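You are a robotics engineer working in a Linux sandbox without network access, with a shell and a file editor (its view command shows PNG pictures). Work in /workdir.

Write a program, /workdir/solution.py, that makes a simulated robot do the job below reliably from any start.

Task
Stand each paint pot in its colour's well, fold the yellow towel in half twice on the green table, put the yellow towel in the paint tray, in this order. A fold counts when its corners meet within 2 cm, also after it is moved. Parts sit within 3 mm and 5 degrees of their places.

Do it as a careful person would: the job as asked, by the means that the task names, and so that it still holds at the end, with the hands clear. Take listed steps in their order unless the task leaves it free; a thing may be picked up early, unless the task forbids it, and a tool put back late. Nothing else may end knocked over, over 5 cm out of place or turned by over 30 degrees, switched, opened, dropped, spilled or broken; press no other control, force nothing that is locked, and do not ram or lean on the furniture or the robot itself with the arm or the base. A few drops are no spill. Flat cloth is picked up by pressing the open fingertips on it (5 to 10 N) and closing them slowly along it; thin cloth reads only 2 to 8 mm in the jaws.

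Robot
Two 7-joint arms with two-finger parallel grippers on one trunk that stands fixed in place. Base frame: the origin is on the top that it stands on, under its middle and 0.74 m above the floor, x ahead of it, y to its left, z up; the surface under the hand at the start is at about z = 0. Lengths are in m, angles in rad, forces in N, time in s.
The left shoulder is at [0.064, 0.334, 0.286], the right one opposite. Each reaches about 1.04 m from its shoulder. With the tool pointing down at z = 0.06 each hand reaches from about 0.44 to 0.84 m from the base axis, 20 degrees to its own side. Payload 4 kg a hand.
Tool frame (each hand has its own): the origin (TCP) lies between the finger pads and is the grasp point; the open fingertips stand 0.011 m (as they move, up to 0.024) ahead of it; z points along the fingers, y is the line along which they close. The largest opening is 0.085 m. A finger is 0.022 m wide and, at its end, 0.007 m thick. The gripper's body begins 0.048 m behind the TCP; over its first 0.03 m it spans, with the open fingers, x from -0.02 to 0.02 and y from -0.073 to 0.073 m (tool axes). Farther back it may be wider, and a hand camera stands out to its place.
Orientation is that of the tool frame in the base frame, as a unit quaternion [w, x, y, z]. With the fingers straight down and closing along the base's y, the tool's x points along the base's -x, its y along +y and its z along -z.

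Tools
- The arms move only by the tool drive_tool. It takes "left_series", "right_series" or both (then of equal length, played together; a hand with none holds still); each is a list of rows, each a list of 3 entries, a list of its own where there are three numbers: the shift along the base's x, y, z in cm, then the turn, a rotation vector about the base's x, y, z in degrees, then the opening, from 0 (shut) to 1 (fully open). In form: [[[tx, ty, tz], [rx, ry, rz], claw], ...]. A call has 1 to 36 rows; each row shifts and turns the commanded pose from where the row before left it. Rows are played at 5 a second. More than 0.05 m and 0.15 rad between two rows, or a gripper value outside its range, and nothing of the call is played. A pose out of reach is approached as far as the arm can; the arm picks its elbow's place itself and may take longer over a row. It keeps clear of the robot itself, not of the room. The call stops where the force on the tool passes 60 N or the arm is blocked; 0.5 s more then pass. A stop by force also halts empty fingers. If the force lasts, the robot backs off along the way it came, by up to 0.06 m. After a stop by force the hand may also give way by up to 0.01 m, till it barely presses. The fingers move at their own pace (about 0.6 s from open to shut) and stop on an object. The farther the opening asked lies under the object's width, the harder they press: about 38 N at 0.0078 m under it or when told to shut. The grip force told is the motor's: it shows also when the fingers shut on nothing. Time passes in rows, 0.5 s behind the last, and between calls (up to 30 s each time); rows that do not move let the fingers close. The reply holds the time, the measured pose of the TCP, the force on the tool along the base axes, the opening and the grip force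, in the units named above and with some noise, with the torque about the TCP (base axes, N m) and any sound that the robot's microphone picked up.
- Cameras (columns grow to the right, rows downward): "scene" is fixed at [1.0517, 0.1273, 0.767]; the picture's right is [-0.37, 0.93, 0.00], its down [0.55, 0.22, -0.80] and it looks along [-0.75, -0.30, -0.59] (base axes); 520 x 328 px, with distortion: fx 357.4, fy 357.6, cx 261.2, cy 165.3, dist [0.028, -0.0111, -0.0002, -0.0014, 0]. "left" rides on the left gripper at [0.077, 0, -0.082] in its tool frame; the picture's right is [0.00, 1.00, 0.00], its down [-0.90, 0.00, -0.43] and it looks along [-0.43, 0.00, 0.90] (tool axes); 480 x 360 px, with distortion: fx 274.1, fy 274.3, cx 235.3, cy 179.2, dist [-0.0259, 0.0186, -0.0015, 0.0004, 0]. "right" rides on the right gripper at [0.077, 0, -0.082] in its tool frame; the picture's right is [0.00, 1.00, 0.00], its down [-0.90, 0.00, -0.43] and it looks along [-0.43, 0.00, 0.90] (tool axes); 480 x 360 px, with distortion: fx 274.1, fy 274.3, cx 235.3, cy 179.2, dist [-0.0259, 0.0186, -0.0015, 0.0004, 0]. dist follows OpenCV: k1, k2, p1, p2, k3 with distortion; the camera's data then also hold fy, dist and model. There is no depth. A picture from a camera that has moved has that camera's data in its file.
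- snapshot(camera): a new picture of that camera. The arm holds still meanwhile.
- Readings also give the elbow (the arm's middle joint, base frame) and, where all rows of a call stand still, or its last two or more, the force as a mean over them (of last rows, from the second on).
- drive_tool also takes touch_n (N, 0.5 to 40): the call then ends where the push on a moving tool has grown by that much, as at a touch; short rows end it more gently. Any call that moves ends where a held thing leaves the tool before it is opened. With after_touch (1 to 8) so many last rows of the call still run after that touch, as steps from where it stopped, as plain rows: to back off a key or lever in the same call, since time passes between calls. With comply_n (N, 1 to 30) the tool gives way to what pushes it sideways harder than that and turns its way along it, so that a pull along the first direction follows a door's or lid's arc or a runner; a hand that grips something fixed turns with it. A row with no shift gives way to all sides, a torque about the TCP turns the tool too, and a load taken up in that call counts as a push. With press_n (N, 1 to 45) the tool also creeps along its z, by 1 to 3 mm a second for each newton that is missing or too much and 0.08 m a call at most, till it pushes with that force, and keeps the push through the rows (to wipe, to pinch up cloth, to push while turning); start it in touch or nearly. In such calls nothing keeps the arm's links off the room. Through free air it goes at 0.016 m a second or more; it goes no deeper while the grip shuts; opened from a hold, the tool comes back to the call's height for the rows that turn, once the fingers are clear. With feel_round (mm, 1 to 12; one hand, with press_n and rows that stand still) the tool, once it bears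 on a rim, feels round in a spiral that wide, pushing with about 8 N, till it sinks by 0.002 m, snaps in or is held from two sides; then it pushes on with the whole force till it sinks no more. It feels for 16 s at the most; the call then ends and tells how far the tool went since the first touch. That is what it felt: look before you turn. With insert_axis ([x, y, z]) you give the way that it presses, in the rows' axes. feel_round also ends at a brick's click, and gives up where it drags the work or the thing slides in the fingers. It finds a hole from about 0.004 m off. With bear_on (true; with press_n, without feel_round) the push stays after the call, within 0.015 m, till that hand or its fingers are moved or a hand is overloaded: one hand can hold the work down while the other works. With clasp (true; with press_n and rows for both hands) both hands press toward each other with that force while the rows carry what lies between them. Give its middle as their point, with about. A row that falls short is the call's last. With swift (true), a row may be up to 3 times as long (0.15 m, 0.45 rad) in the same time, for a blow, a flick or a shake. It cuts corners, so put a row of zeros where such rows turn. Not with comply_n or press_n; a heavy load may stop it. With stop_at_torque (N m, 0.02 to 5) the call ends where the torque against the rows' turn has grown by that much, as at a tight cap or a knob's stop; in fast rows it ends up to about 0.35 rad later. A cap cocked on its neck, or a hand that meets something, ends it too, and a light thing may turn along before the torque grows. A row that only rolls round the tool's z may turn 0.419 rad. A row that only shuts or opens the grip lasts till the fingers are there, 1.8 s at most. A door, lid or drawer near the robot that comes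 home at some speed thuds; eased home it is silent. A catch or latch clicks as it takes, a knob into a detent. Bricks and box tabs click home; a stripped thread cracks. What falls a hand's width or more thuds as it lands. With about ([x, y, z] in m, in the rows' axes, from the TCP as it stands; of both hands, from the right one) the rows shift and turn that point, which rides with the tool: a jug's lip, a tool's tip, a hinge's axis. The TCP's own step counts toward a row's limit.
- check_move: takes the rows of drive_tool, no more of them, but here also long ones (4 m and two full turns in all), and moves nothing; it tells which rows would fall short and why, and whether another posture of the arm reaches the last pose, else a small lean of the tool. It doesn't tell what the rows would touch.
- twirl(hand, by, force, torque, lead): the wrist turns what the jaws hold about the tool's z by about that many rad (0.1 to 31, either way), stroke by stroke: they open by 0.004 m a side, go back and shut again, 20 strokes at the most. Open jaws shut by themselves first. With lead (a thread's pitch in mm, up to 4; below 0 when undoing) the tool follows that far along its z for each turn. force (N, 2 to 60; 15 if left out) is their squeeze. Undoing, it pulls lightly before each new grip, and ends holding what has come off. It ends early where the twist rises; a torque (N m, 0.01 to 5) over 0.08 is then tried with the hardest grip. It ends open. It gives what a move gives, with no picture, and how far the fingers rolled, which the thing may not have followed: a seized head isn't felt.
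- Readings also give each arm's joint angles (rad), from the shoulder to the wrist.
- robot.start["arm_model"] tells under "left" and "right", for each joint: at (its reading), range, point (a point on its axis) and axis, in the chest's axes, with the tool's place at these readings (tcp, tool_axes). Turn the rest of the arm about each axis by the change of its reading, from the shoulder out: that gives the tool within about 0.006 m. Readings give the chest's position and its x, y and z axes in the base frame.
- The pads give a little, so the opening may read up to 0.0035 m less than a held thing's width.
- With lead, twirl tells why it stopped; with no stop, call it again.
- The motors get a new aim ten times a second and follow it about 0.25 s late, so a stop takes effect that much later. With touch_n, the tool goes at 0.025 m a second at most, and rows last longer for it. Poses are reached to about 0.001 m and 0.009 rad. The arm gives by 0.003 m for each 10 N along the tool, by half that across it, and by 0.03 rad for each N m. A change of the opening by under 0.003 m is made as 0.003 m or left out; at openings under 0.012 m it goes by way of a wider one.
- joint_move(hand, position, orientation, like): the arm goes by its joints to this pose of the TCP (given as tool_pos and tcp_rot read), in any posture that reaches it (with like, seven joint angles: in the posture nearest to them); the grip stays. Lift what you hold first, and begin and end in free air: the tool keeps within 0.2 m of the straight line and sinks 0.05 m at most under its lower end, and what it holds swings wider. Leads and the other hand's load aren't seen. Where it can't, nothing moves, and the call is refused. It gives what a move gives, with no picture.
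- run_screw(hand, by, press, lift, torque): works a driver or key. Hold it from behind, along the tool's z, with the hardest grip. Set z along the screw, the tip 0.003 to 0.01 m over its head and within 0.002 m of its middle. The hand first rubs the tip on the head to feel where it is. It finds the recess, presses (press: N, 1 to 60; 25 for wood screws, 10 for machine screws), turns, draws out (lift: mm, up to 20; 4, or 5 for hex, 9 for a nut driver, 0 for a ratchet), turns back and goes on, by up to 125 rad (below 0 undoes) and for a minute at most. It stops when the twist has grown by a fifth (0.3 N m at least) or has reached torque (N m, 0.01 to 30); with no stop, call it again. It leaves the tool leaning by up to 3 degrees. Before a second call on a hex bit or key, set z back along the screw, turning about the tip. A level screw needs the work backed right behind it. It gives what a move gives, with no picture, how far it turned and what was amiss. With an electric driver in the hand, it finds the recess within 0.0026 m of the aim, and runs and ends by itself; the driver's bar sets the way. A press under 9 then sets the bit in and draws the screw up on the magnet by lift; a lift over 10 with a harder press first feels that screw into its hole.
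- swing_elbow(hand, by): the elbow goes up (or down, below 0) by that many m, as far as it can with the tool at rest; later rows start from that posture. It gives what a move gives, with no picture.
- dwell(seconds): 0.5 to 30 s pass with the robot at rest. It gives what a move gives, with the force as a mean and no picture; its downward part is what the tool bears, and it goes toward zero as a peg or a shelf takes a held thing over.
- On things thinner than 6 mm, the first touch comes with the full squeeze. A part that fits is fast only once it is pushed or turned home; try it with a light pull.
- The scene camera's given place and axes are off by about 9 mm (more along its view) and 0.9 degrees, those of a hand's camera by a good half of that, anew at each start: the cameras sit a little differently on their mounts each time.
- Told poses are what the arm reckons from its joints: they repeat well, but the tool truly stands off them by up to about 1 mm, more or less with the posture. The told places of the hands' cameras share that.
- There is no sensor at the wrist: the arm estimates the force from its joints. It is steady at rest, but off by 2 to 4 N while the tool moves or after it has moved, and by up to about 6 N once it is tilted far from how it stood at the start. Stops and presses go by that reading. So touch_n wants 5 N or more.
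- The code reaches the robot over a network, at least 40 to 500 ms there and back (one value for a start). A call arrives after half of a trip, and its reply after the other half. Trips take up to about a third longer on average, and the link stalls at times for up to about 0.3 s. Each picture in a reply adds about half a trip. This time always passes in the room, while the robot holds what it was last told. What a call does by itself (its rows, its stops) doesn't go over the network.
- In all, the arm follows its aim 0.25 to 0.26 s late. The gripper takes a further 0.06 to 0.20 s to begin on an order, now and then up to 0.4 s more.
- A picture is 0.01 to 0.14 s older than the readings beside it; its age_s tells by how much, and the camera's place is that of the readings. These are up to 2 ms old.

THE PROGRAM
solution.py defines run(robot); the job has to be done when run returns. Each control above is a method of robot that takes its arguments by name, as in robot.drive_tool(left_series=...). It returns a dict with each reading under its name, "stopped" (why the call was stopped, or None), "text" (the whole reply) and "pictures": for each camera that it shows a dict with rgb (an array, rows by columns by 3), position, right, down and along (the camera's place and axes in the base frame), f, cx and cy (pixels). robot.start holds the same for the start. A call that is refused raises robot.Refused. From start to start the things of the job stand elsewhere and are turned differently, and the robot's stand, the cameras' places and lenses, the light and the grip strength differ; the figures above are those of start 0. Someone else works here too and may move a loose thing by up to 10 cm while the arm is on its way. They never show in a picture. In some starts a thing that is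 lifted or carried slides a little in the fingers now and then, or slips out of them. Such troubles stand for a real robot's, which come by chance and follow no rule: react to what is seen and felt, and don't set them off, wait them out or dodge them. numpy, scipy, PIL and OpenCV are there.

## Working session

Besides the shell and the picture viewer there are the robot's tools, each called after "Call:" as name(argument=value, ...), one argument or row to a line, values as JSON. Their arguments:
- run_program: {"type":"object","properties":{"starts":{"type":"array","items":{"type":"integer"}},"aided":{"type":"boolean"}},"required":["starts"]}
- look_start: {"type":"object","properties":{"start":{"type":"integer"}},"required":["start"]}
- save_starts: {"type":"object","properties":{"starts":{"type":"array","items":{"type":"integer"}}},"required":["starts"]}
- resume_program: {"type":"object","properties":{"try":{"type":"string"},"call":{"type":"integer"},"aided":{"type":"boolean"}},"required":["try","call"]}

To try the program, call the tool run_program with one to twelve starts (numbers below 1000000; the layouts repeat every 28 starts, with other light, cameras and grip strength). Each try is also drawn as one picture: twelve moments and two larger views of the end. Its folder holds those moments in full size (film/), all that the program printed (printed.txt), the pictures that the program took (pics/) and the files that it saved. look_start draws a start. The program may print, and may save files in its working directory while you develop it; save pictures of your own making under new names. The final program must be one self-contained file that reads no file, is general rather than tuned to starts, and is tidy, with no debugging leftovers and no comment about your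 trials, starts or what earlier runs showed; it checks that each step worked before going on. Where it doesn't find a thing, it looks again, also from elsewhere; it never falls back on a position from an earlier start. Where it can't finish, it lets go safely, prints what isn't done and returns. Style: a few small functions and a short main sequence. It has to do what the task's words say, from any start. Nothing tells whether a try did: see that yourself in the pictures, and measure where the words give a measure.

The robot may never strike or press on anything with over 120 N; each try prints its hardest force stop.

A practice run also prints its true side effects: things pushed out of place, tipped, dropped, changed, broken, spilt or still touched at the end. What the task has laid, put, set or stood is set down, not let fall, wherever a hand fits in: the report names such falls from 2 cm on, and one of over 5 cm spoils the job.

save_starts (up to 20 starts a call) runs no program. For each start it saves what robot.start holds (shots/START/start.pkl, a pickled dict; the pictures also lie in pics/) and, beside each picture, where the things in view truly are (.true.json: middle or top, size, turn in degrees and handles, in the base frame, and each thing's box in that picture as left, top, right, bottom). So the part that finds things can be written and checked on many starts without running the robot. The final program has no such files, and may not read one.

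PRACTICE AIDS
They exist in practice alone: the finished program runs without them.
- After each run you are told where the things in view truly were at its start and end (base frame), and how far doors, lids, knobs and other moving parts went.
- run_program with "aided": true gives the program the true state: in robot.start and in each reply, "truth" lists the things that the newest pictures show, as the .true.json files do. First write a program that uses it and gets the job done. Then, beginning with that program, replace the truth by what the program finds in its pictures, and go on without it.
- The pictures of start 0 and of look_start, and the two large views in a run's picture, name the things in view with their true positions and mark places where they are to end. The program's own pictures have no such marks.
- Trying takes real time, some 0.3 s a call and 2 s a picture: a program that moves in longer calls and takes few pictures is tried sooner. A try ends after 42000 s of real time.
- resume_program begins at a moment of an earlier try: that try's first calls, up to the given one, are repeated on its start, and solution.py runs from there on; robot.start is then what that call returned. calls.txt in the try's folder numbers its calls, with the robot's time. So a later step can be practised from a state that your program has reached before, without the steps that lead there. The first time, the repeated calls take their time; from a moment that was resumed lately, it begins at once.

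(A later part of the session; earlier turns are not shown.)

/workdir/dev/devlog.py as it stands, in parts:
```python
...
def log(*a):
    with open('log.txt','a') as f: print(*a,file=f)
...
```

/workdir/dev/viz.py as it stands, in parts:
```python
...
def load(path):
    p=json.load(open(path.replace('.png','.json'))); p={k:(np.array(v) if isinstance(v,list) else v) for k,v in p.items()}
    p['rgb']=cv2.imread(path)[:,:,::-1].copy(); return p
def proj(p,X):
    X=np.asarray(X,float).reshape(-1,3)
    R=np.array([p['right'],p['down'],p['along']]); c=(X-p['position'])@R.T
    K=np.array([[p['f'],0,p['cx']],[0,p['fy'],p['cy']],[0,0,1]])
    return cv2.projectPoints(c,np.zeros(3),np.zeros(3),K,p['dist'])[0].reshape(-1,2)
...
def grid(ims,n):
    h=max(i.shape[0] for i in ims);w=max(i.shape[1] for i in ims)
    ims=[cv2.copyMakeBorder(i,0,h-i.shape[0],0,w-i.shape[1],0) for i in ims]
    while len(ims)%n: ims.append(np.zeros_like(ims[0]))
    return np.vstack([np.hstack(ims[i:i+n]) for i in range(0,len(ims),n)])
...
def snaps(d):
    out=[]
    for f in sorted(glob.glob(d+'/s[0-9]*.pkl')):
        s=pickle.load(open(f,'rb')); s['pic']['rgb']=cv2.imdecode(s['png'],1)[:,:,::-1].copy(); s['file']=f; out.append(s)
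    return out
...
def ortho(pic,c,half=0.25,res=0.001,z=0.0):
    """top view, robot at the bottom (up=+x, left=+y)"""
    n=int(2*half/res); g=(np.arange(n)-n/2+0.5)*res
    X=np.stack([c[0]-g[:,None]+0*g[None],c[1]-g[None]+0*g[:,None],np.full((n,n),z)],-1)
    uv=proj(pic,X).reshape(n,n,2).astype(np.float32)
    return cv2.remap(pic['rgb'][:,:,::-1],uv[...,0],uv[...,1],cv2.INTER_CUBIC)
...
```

View /workdir/viz/a.png

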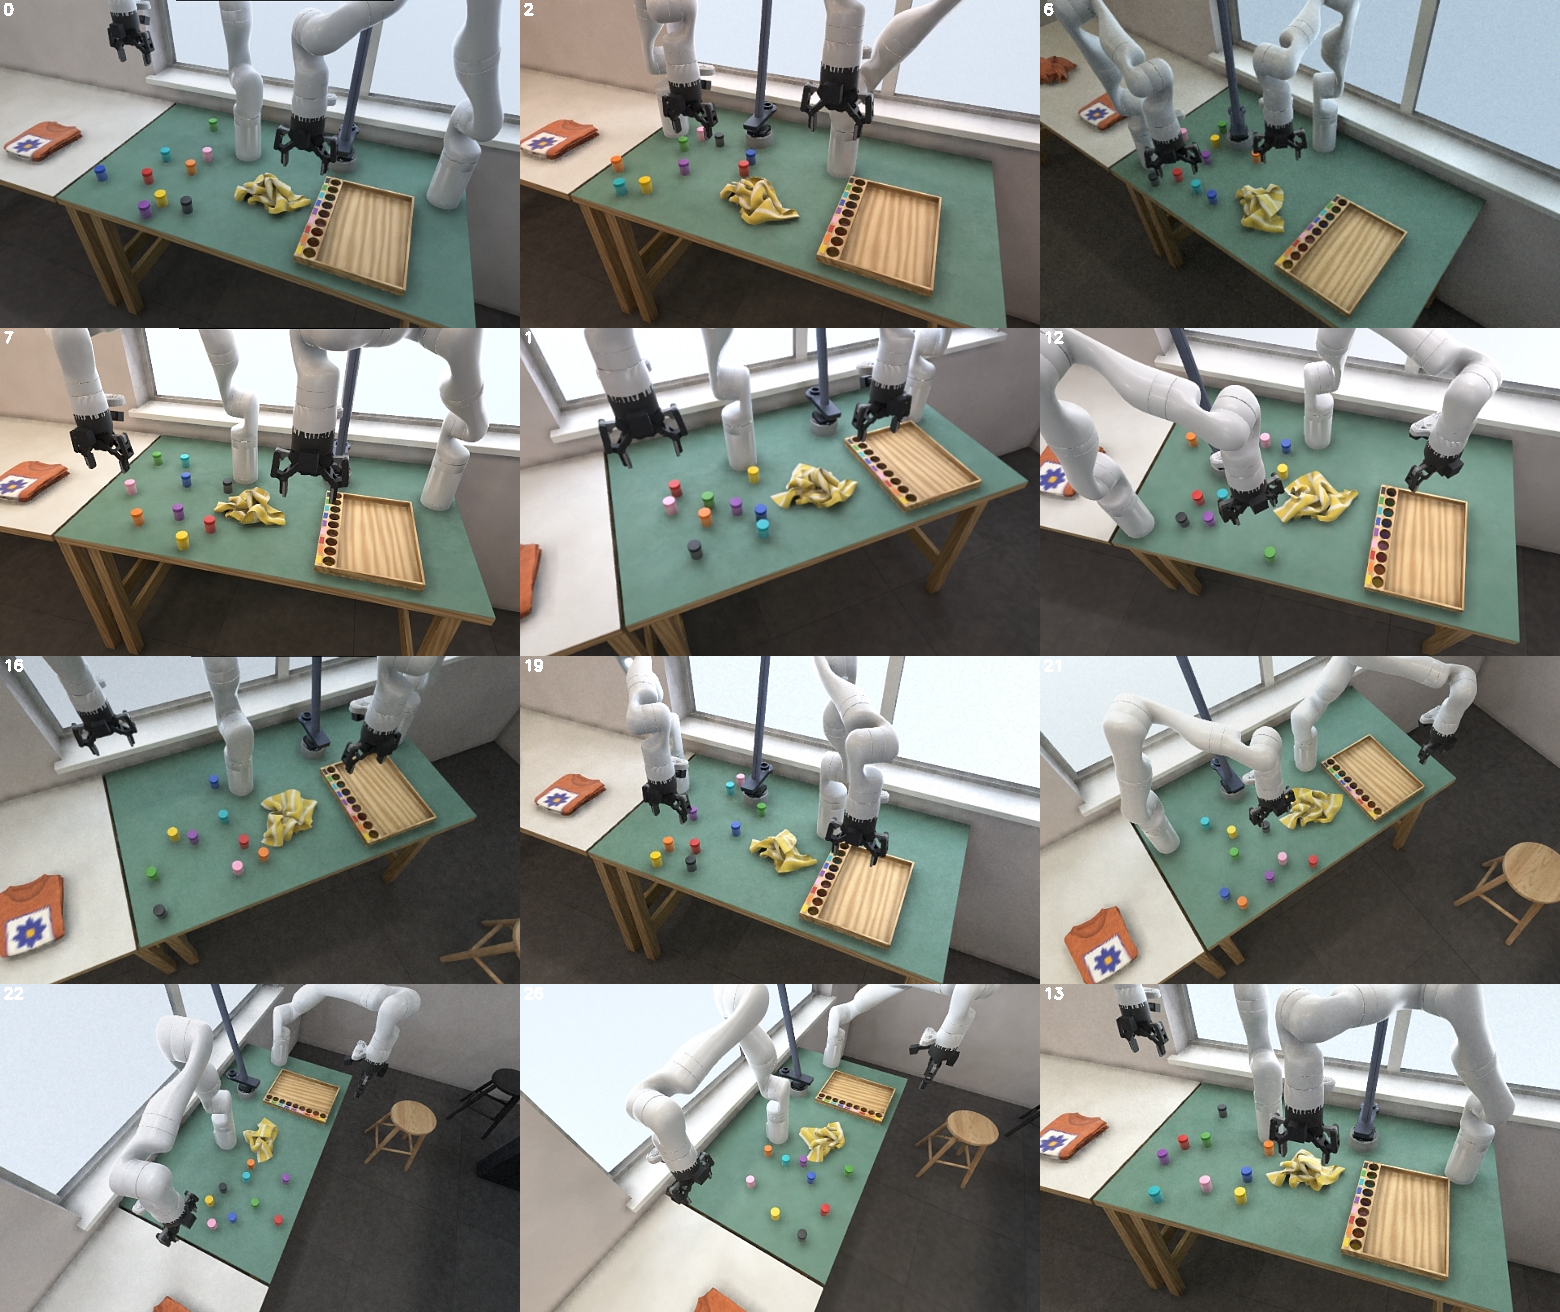

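View /workdir/viz/b.png

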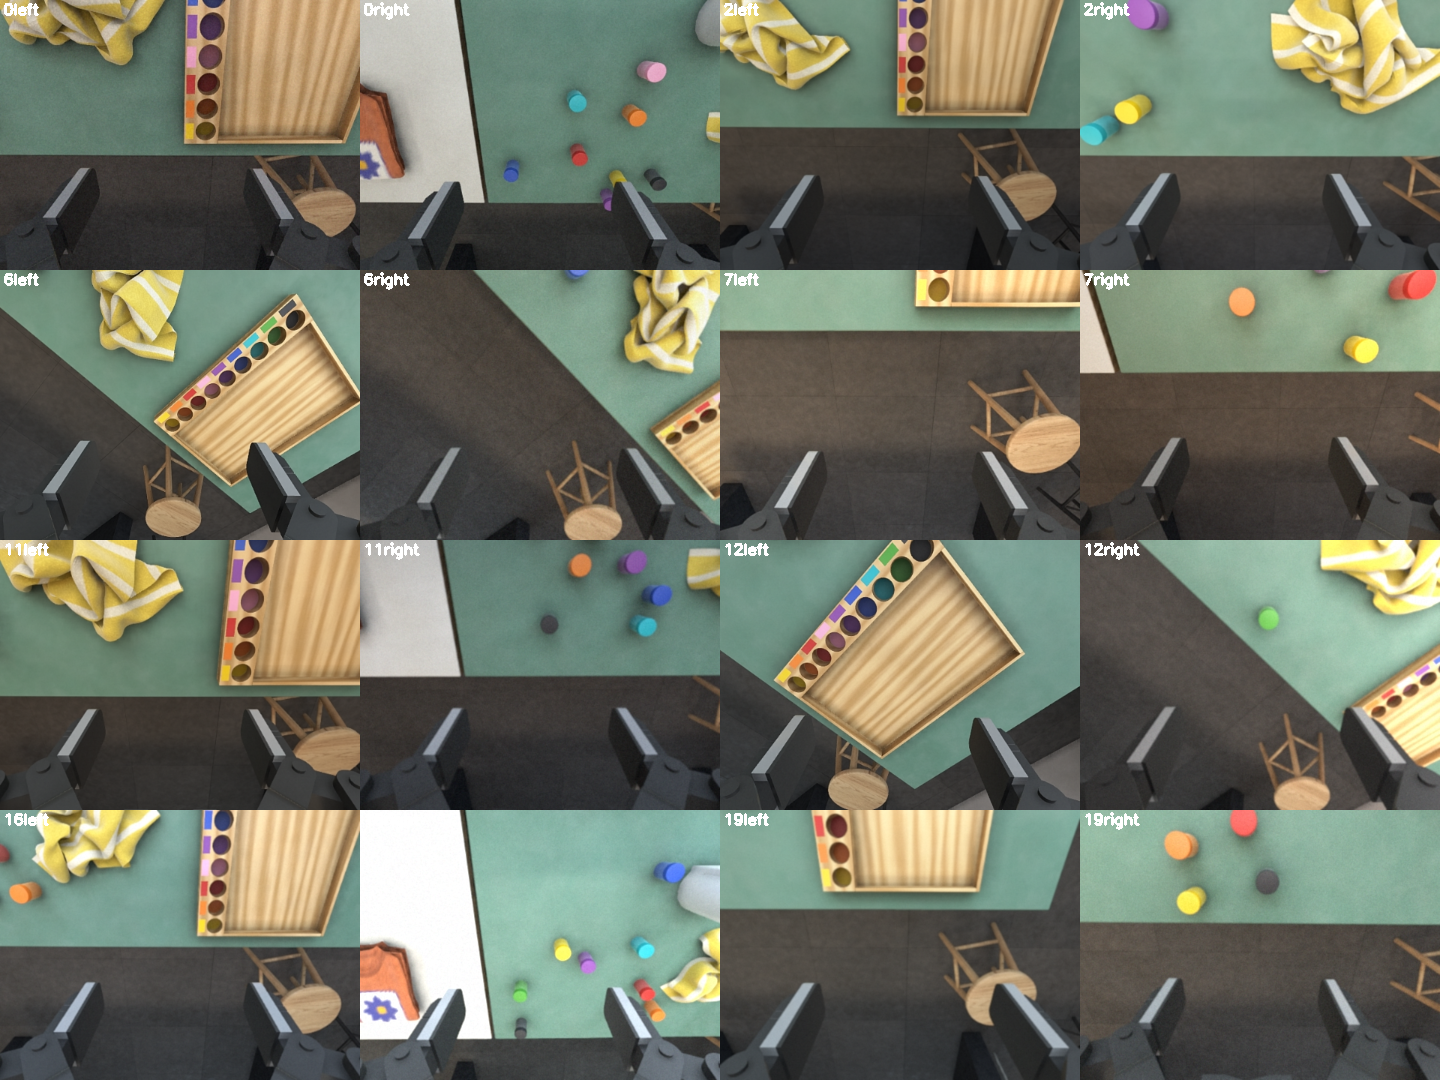

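```bash
cd /workdir; ls runs | sed 's/_start.*//' | sort | uniq -c | tr '\n' ' '; echo; grep -h -c "left the tool" runs/00[4-8]*/log.txt | tr '\n' ' '; echo; sed -n 1,60p dev/exp5.py | grep -A28 "def put_pot"; grep -h -E "POT|SEAT|pot" runs/008*/log.txt | cut -c1-170 | head -40; python3 - <<'EOF'
import sys; sys.path.insert(0,'/workdir/dev')
from viz import *
ims=[]
for s in (0,11,12):
    p=load(f'/workdir/shots/{s}/pics/000_left.png'); t=[t for t in json.load(open(f'/workdir/shots/{s}/pics/000_left.true.json'))['things'] if t['name']=='paint tray' and 'centre' in t]
    if s==0: print(t)
    ims.append(ortho(p,t[0]['centre'][:2],0.2,0.0006,0.026))
cv2.imwrite('/workdir/viz/a.png',grid(ims,3))
EOF
```

```text
      1 003       1 004       4 005       8 006      12 007      12 008      12 009       1 010       1 011      12 012       9 013      12 014      12 015 
0 0 0 4 0 2 0 0 2 0 0 0 0 0 0 3 2 0 7 0 0 0 0 0 0 0 0 0 1 0 0 0 
POT yellow paint pot [  0.317  -0.434   0.05  180.      0.   ] None
[3] snap right over pot
PLACED yellow paint pot off [-0.001  0.   ] z 0.0771 0.0557 (array([ 0.0008, -0.102 ]), 0.029, 0) feel 1, 0.2858]
POT red paint pot [  0.34   -0.521   0.05  180.      0.   ] None
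[14] snap right over pot
PLACED red paint pot off [ 0.    -0.002] z 0.0545 0.0545 (array([ 0.0009, -0.1   ]), 0.029, 0) touch
POT orange paint pot [  0.144  -0.506   0.05  170.    -20.   ] None
[24] snap right over pot
PLACED orange paint pot off [0.002 0.   ] z 0.0758 0.0549 (array([ 0.0043, -0.102 ]), 0.029, 0) feel 1, 0.2858]
POT blue paint pot [  0.36   -0.582   0.05  180.      0.   ] None
[35] snap right over pot
PLACED blue paint pot off [0.    0.002] z 0.0756 0.0547 (array([-0.0014, -0.101 ]), 0.029, 0) feel 1, 0.2858]
POT yellow paint pot [  0.317  -0.434   0.05  180.      0.   ] None
[3] snap right over pot
PLACED yellow paint pot off [0 0] z 0.0557 0.0557 (array([ 0.0008, -0.099 ]), 0.029, 0) touch
POT red paint pot [  0.34   -0.521   0.05  180.      0.   ] None
[13] snap right over pot
PLACED red paint pot off [-0.002  0.   ] z 0.0542 0.0542 (array([-0.0001, -0.099 ]), 0.029, 0) touch
POT orange paint pot [  0.144  -0.506   0.05  170.    -20.   ] None
[23] snap right over pot
PLACED orange paint pot off [ 0.    -0.004] z 0.0528 0.0528 (array([-0.2557, -0.671 ]), 0.024, 0) touch
POT blue paint pot [  0.36   -0.582   0.05  180.      0.   ] None
[33] snap right over pot
PLACED blue paint pot off [0.003 0.   ] z 0.0751 0.0544 (array([ 0.0086, -0.103 ]), 0.029, 0) feel 1, 0.2858]
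POT yellow paint pot [  0.317  -0.434   0.05  180.      0.   ] None
[3] snap right over pot
PLACED yellow paint pot off [-0.002  0.   ] z 0.0763 0.0559 (array([-0.0062, -0.097 ]), 0.029, 0) feel 1, 0.2858]
POT red paint pot [  0.341  -0.521   0.05  180.      0.   ] None
[14] snap right over pot
PLACED red paint pot off [ 0.    -0.004] z 0.0756 0.0757 (array([-0.0141, -0.091 ]), 0.04, 68) feel  of: [3.142, -4.887]
POT orange paint pot [  0.144  -0.506   0.05  170.    -20.   ] None
[25] snap right over pot
PLACED orange paint pot off [0.003 0.   ] z 0.0715 0.0658 (array([ 0.0033, -0.098 ]), 0.042, 31) feel : [2.967, -4.538]
POT blue paint pot [  0.36   -0.582   0.05  180.      0.   ] None
[36] snap right over pot
PLACED blue paint pot off [0.    0.004] z 0.0767 0.0767 (array([ 0.0106, -0.109 ]), 0.04, 66) feel z of: [2.967, -5.236]
POT yellow paint pot [  0.317  -0.434   0.05  180.      0.   ] None
[3] snap right over pot
PLACED yellow paint pot off [-0.003  0.   ] z 0.0776 0.0565 (array([-0.0022, -0.103 ]), 0.029, 0) feel 1, 0.2857]
POT red paint pot [  0.34   -0.521   0.05  180.      0.   ] None
[{'name': 'paint tray', 'centre': [0.286, 0.11, 0.013], 'size': [0.272, 0.35, 0.026], 'yaw': 90.0, 'tilt': 0, 'foot_top_z': [0.0, 0.026], 'box': [245, -6, 483, 192]}]
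```

View /workdir/viz/a.png

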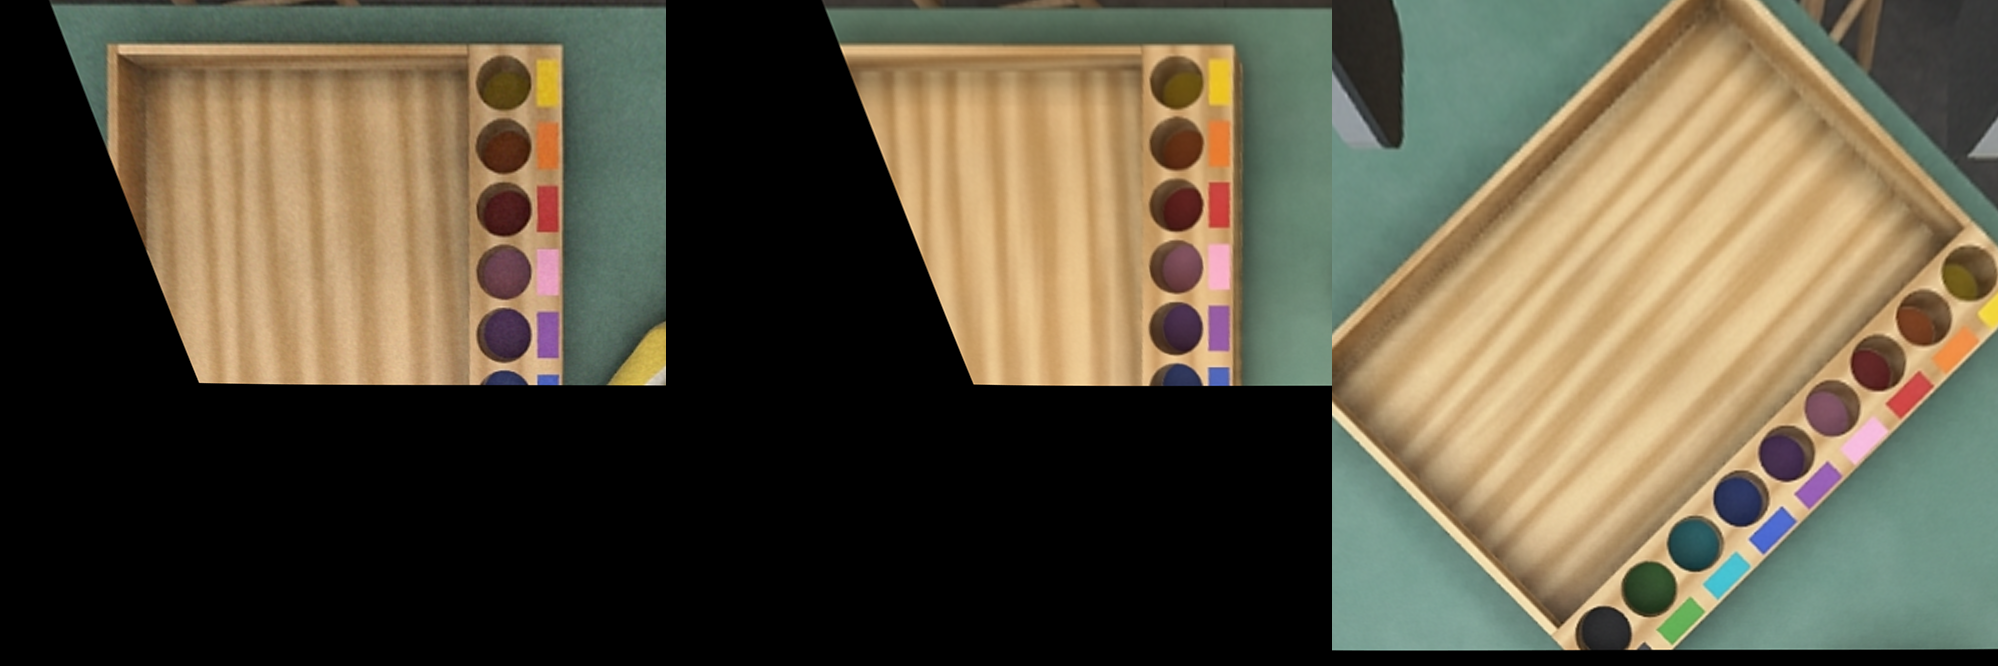

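```bash
cd /workdir; python3 - <<'EOF'
import glob,re,sys
sys.path.insert(0,'/workdir/dev')
from viz import *
tot=0
for f in sorted(glob.glob('runs/0*/log.txt')):
    L=open(f).read().split('\n'); held=False; n=0
    for i,l in enumerate(L):
        m=re.search(r'gap (0\.\d+)',l)
        if not m: continue
        g=float(m.group(1))
        if 'left the tool' in l and held: print(f.split('/')[1],'carry#',n,l[:150])
        h=0.029<g<0.036 and ' R 1 ' in l
        if h and not held: n+=1
        if ' R ' in l: held=0.029<g<0.036 and (held or h)
    tot+=n
print('carries',tot)
last=None
for x in snaps('runs/015_start1'):
    t=[t for t in (x['truth'] or []) if t['name']=='paint tray' and 'centre' in t]
    if t and t[0]['centre']!=last: last=t[0]['centre']; print(x['file'][-16:],x['tag'],last,t[0]['yaw'])
EOF
tail -22 runs/015_start1/log.txt | cut -c1-170
```

```text
008_start323 carry# 3 [27] t=66.9 r=270 R 23  [0.4442, -0.2458, 0.1295] F [-2.6, 0.1, -2.1] gap 0.0256 q [-0.2, 0.7, -0.5, 1.6, 0.2, 1.2, -0.5] stopped in row 17 (right han
009_start155 carry# 1 [7] t=11.9 r=39 R 13  [0.3614, -0.4862, 0.1195] F [0.9, 0.1, 0.8] gap 0.0255 q [-0.7, 0.6, -0.5, 1.8, 0.4, 1.1, 0.0] stopped in row 7 (right hand): th
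012_start1 carry# 2 [12] t=20.0 r=67 R 8  [0.2936, -0.619, 0.1197] F [0.0, 1.3, 0.0] gap 0.0232 q [-1.1, 0.5, -0.4, 1.9, 0.4, 0.9, 0.4] stopped in row 5 (right hand): the
012_start30 carry# 5 [161] t=395.3 r=4020 L 11  [0.4027, 0.006, 0.1595] F [-1.8, -0.1, -2.2] gap 0.0 q [1.0, 0.5, 0.3, 1.7, -0.2, 1.0, -0.5] stopped in row 4 (left hand): 
012_start52 carry# 4 [26] t=37.2 r=123 R 13  [0.3755, -0.1515, 0.1193] F [-1.1, 0.3, -0.3] gap 0.0236 q [0.9, 0.4, 0.5, 2.1, -0.3, 0.7, -0.2] stopped in row 6 (right hand)
013_start24 carry# 2 [12] t=22.4 r=77 R 11  [0.2683, -0.2507, 0.1201] F [0.7, 0.4, 2.5] gap 0.024 q [0.6, 0.3, 0.4, 2.3, -0.2, 0.7, 0.0] stopped in row 7 (right hand): the
013_start5 carry# 2 [12] t=19.0 r=60 R 13  [0.28, -0.4879, 0.1198] F [-0.6, -1.4, 0.5] gap 0.0256 q [-0.7, 0.5, -0.3, 2.1, 0.3, 1.0, 0.2] stopped in row 6 (right hand): t
carries 291
1/s002_scene.pkl  [0.286, 0.11, 0.013] 90.0
1/s110_right.pkl fold held [0.289, 0.149, 0.013] 92.0
TOWEL slid [[0.501, -0.278, 0.001], [0.467, -0.055, 0.003], [0.469, -0.045, 0.002], [0.488, -0.283, 0.001]] open 0.39 top 0.04 sides [0.226 0.01  0.239 0.014] diag [0.235
SLID 0.2388
[125] t=211.2 r=987 L 21  [0.2335, 0.5357, 0.2808] F [0.0, 1.6, -0.9] gap 0.0848 q [-0.3, -0.1, 0.5, 2.0, 0.0, 1.2, -0.1]  
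SCOOP right lean 25 tilt 0 over -0.0097
[126] t=214.9 r=998 R 12  [0.4663, -0.0917, 0.0691] F [-1.0, 2.4, 0.1] gap 0.068 q [0.3, 0.9, -0.3, 1.3, 0.0, 1.3, -2.1]  
[127] t=216.2 r=1004 R 3  [0.4749, -0.0896, 0.0155] F [11.1, -0.9, 7.9] gap 0.0732 q [0.3, 1.0, -0.2, 1.3, 0.0, 1.2, -2.0]  
[128] snap right before scoop
[129] t=217.6 r=1019 R 1  [0.4789, -0.0899, 0.0055] F [6.8, 1.4, 5.1] gap 0.074 q [0.3, 1.1, -0.2, 1.2, 0.0, 1.3, -2.0]  
[130] t=221.1 r=1037 R 11  [0.5046, -0.0896, 0.0273] F [-0.6, 0.8, 0.3] gap 0.0 q [0.3, 1.1, -0.3, 1.1, 0.0, 1.4, -2.0]  
GAP right 0.0 [-0.6, 0.8, 0.3]
[131] snap right scooped
[132] t=223.9 r=1049 R 9  [0.4102, -0.0907, 0.2927] F [0.8, 1.6, 0.8] gap 0.0 q [0.4, 0.3, -0.2, 1.5, 0.1, 1.3, -2.2]  
[133] snap scene carry
TOWEL carry [[0.501, -0.278, 0.001], [0.468, -0.055, 0.003], [0.47, -0.045, 0.002], [0.488, -0.283, 0.001]] open 0.39 top 0.04 sides [0.225 0.01  0.239 0.014] diag [0.235
[134] t=228.7 r=1068 R 19  [0.2066, 0.1328, 0.0406] F [0.4, 2.8, 1.3] gap 0.0 q [1.3, 0.7, 0.0, 1.8, -0.1, 0.6, -2.8]  
[135] snap right tray held
[136] t=230.0 r=1073 R 1  [0.2067, 0.1331, 0.0409] F [0.4, 2.9, 1.4] gap 0.068 q [1.3, 0.7, 0.0, 1.8, -0.1, 0.6, -2.8]  
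[137] t=231.4 r=1077 R 4  [0.2061, 0.1336, 0.1999] F [0.9, 2.4, 1.9] gap 0.068 q [1.3, 0.5, 0.1, 1.6, -0.1, 1.0, -2.8]  
[138] snap right tray
[139] snap scene tray
TOWEL tray [[0.501, -0.278, 0.001], [0.468, -0.055, 0.003], [0.47, -0.045, 0.002], [0.488, -0.283, 0.001]] open 0.39 top 0.04 sides [0.225 0.01  0.239 0.014] diag [0.235 
TRAY 0.2387 [[0.019, -0.113, -0.001], [-0.014, 0.11, 0.001], [-0.012, 0.12, 0.0], [0.006, -0.118, -0.001]]
```

```bash
cd /workdir; sed -n '/^\[10[0-9]\]/p' runs/015_start1/log.txt | cut -c1-130; python3 - <<'EOF'
import glob,re,sys
sys.path.insert(0,'/workdir/dev')
from viz import *
ims=[]
for d,n in (('008_start323',27),('009_start155',7),('012_start1',12),('012_start52',26),('013_start24',12),('013_start5',12)):
    S=snaps('runs/'+d); k=[i for i,x in enumerate(S) if int(x['file'].split('/')[-1][1:4])>n][0]
    a={t['name']:t for x in S[:k] for t in (x['truth'] or []) if 'pot' in t['name'] and 'centre' in t}
    done=set()
    for x in S[k:k+6]:
        for t in (x['truth'] or []):
            if 'pot' in t['name'] and 'centre' in t and t['name'] in a and np.linalg.norm(np.array(t['centre'])-a[t['name']]['centre'])>0.01 and (t['name'],t['tilt']) not in done and len(done)<2:
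                done.add((t['name'],t['tilt'])); print(d,x['file'][-14:],t['name'],a[t['name']]['centre'],'->',t['centre'],'tilt',t['tilt'],t['size'])
    for x in S[k:]:
        L=[t for t in (x['truth'] or []) if 'pot' in t['name'] and t.get('tilt',0)>30]
        if L and x['camera']!='scene' and 0<L[0]['box'][0]<450 and 0<L[0]['box'][1]<250: ims.append(ortho(x['pic'],L[0]['centre'],0.06,0.0004,0.017)); print('  lying',x['file'],L[0]); break
if ims: cv2.imwrite('viz/a.png',grid(ims,4))
EOF
```

```text
[100] t=162.5 r=804 R 3  [0.4768, -0.1634, 0.0119] F [9.4, 1.7, 7.7] gap 0.0736 q [0.2, 1.0, -0.2, 1.4, 0.0, 1.2, -1.9]  
[101] snap right before scoop
[102] t=163.9 r=809 R 1  [0.4788, -0.1635, 0.0052] F [8.7, 3.4, 5.8] gap 0.0744 q [0.2, 1.0, -0.2, 1.4, 0.0, 1.2, -1.9]  
[103] t=166.7 r=817 R 11  [0.5015, -0.1642, 0.0244] F [-1.2, 1.8, -0.6] gap 0.0 q [0.2, 1.0, -0.2, 1.2, 0.1, 1.3, -1.9]  
[104] snap right scooped
[105] t=170.5 r=828 R 14  [0.5261, -0.1643, 0.4387] F [-1.5, 2.6, 1.2] gap 0.0 q [0.2, 0.5, -0.2, 0.8, 0.1, 1.9, -2.0]  
[106] snap scene hang
[107] t=174.8 r=840 R 16  [0.3815, -0.1642, 0.1133] F [1.5, 2.0, 0.2] gap 0.0 q [0.3, 0.4, -0.3, 2.1, 0.2, 0.7, -2.2]  
[108] snap right folding
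[109] t=177.7 r=851 R 11  [0.3959, 0.0322, 0.0496] F [-1.0, -7.3, 34.5] gap 0.0 q [0.7, 0.8, -0.2, 1.7, 0.2, 0.7, -2.6]  
008_start323 s028_right.pkl orange paint pot [0.144, -0.506, 0.024] -> [0.458, -0.292, 0.017] tilt 89 [0.034, 0.034, 0.047]
008_start323 s038_right.pkl blue paint pot [0.36, -0.582, 0.024] -> [0.251, 0.011, 0.059] tilt 0 [0.034, 0.034, 0.047]Traceback (most recent call last):
  File "<stdin>", line 15, in <module>
KeyError: 'box'
```

```bash
cd /workdir; python3 - <<'EOF'
import glob,re,sys
sys.path.insert(0,'/workdir/dev')
from viz import *
ims=[]
for d,n in (('008_start323',27),('009_start155',7),('012_start1',12),('012_start52',26),('013_start24',12),('013_start5',12)):
    S=snaps('runs/'+d); k=[i for i,x in enumerate(S) if int(x['file'].split('/')[-1][1:4])>n][0]
    a={t['name']:t for x in S[:k] for t in (x['truth'] or []) if 'pot' in t['name'] and 'centre' in t}
    done=set()
    for x in S[k:k+6]:
        for t in (x['truth'] or []):
            if 'pot' in t['name'] and 'centre' in t and t['name'] in a and np.linalg.norm(np.array(t['centre'])-a[t['name']]['centre'])>0.01 and (t['name'],t['tilt']) not in done and len(done)<2:
                done.add((t['name'],t['tilt'])); print(d,x['file'][-14:],t['name'],a[t['name']]['centre'],'->',t['centre'],'tilt',t['tilt'])
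    for x in S[k:]:
        L=[t for t in (x['truth'] or []) if 'pot' in t['name'] and t.get('tilt',0)>30]
        if L and x['camera']!='scene':
            u,v=proj(x['pic'],L[0]['centre'])[0]
            if 20<u<460 and 20<v<220: ims.append(ortho(x['pic'],L[0]['centre'],0.06,0.0004,0.017)); print('  lying',x['file'],L[0]); break
S=[x for x in snaps('runs/008_start15') if x['camera']=='right'][:2] if glob.glob('runs/008_start15') else []
if ims: cv2.imwrite('viz/a.png',grid(ims,4))
print(len(ims))
EOF
ls runs | grep 008; grep -h "snap" runs/008_start323/log.txt | head -8
```

```text
008_start323 s028_right.pkl orange paint pot [0.144, -0.506, 0.024] -> [0.458, -0.292, 0.017] tilt 89
008_start323 s038_right.pkl blue paint pot [0.36, -0.582, 0.024] -> [0.251, 0.011, 0.059] tilt 0
  lying runs/008_start323/s028_right.pkl {'name': 'orange paint pot', 'centre': [0.458, -0.292, 0.017], 'size': [0.034, 0.034, 0.047], 'yaw': 107.0, 'tilt': 89, 'foot_top_z': [-0.007, 0.04]}
009_start155 s011_scene.pkl yellow paint pot [0.241, -0.373, 0.024] -> [0.354, -0.442, 0.017] tilt 89
009_start155 s017_scene.pkl red paint pot [0.341, -0.521, 0.024] -> [0.368, -0.732, 0.024] tilt 0
  lying runs/009_start155/s037_right.pkl {'name': 'yellow paint pot', 'centre': [0.354, -0.442, 0.017], 'size': [0.034, 0.034, 0.047], 'yaw': 81.0, 'tilt': 89, 'foot_top_z': [-0.004, 0.037]}
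012_start1 s016_scene.pkl orange paint pot [0.24, -0.523, 0.024] -> [0.226, -0.588, 0.017] tilt 89
012_start1 s023_scene.pkl pink paint pot [0.328, -0.601, 0.024] -> [0.382, -0.68, 0.024] tilt 0
  lying runs/012_start1/s064_right.pkl {'name': 'orange paint pot', 'centre': [0.226, -0.588, 0.017], 'size': [0.034, 0.034, 0.047], 'yaw': 135.0, 'tilt': 89, 'foot_top_z': [-0.006, 0.039]}
012_start52 /s031_left.pkl black paint pot [0.254, -0.042, 0.024] -> [0.34, -0.167, 0.017] tilt 89
  lying runs/012_start52/s051_left.pkl {'name': 'black paint pot', 'centre': [0.288, -0.177, 0.017], 'size': [0.034, 0.034, 0.047], 'yaw': -166.0, 'tilt': 89, 'foot_top_z': [-0.005, 0.038]}
013_start24 s016_scene.pkl red paint pot [0.17, -0.108, 0.024] -> [0.219, -0.218, 0.017] tilt 89
013_start24 s023_scene.pkl teal paint pot [0.35, -0.235, 0.024] -> [0.381, -0.321, 0.024] tilt 0
  lying runs/013_start24/s042_left.pkl {'name': 'red paint pot', 'centre': [0.219, -0.218, 0.017], 'size': [0.034, 0.034, 0.047], 'yaw': 165.0, 'tilt': 89, 'foot_top_z': [-0.007, 0.04]}
013_start5 s016_scene.pkl teal paint pot [0.256, -0.389, 0.024] -> [0.262, -0.421, 0.024] tilt 0
013_start5 s023_scene.pkl green paint pot [0.241, -0.55, 0.024] -> [0.322, -0.691, 0.024] tilt 0
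5
008_start127
008_start15
008_start155
008_start183
008_start211
008_start239
008_start267
008_start295
008_start323
008_start43
008_start71
008_start99
[3] snap right over pot
[7] snap right over well
[12] snap right placed
[14] snap right over pot
[18] snap right over well
[22] snap right placed
[24] snap right over pot
[28] snap right over well
```

```bash
cd /workdir; python3 - <<'EOF'
import sys
sys.path.insert(0,'/workdir/dev')
from viz import *
top=cv2.imread('viz/a.png')
S=snaps('runs/008_start15')
ims=[x['pic']['rgb'][:,:,::-1] for x in S if x['tag'] in('over pot','over well','placed')]
print([ (x['tag'],x['reading']['right_tool_pos']) for x in S[:7]])
cv2.imwrite('viz/a.png',np.vstack([cv2.resize(top[:300],(1440,360)),grid([ims[0],ims[1],ims[2],ims[7],ims[10],ims[11]],3)]))
EOF
```

```text
[('over pot', [0.317, -0.4335, 0.0847]), ('over well', [0.4359, 0.0121, 0.0846]), ('placed', [0.4364, 0.0114, 0.1406]), ('over pot', [0.3392, -0.5201, 0.085]), ('over well', [0.3596, 0.0108, 0.0849]), ('placed', [0.3583, 0.0111, 0.1398]), ('over pot', [0.1429, -0.5057, 0.0849])]
```

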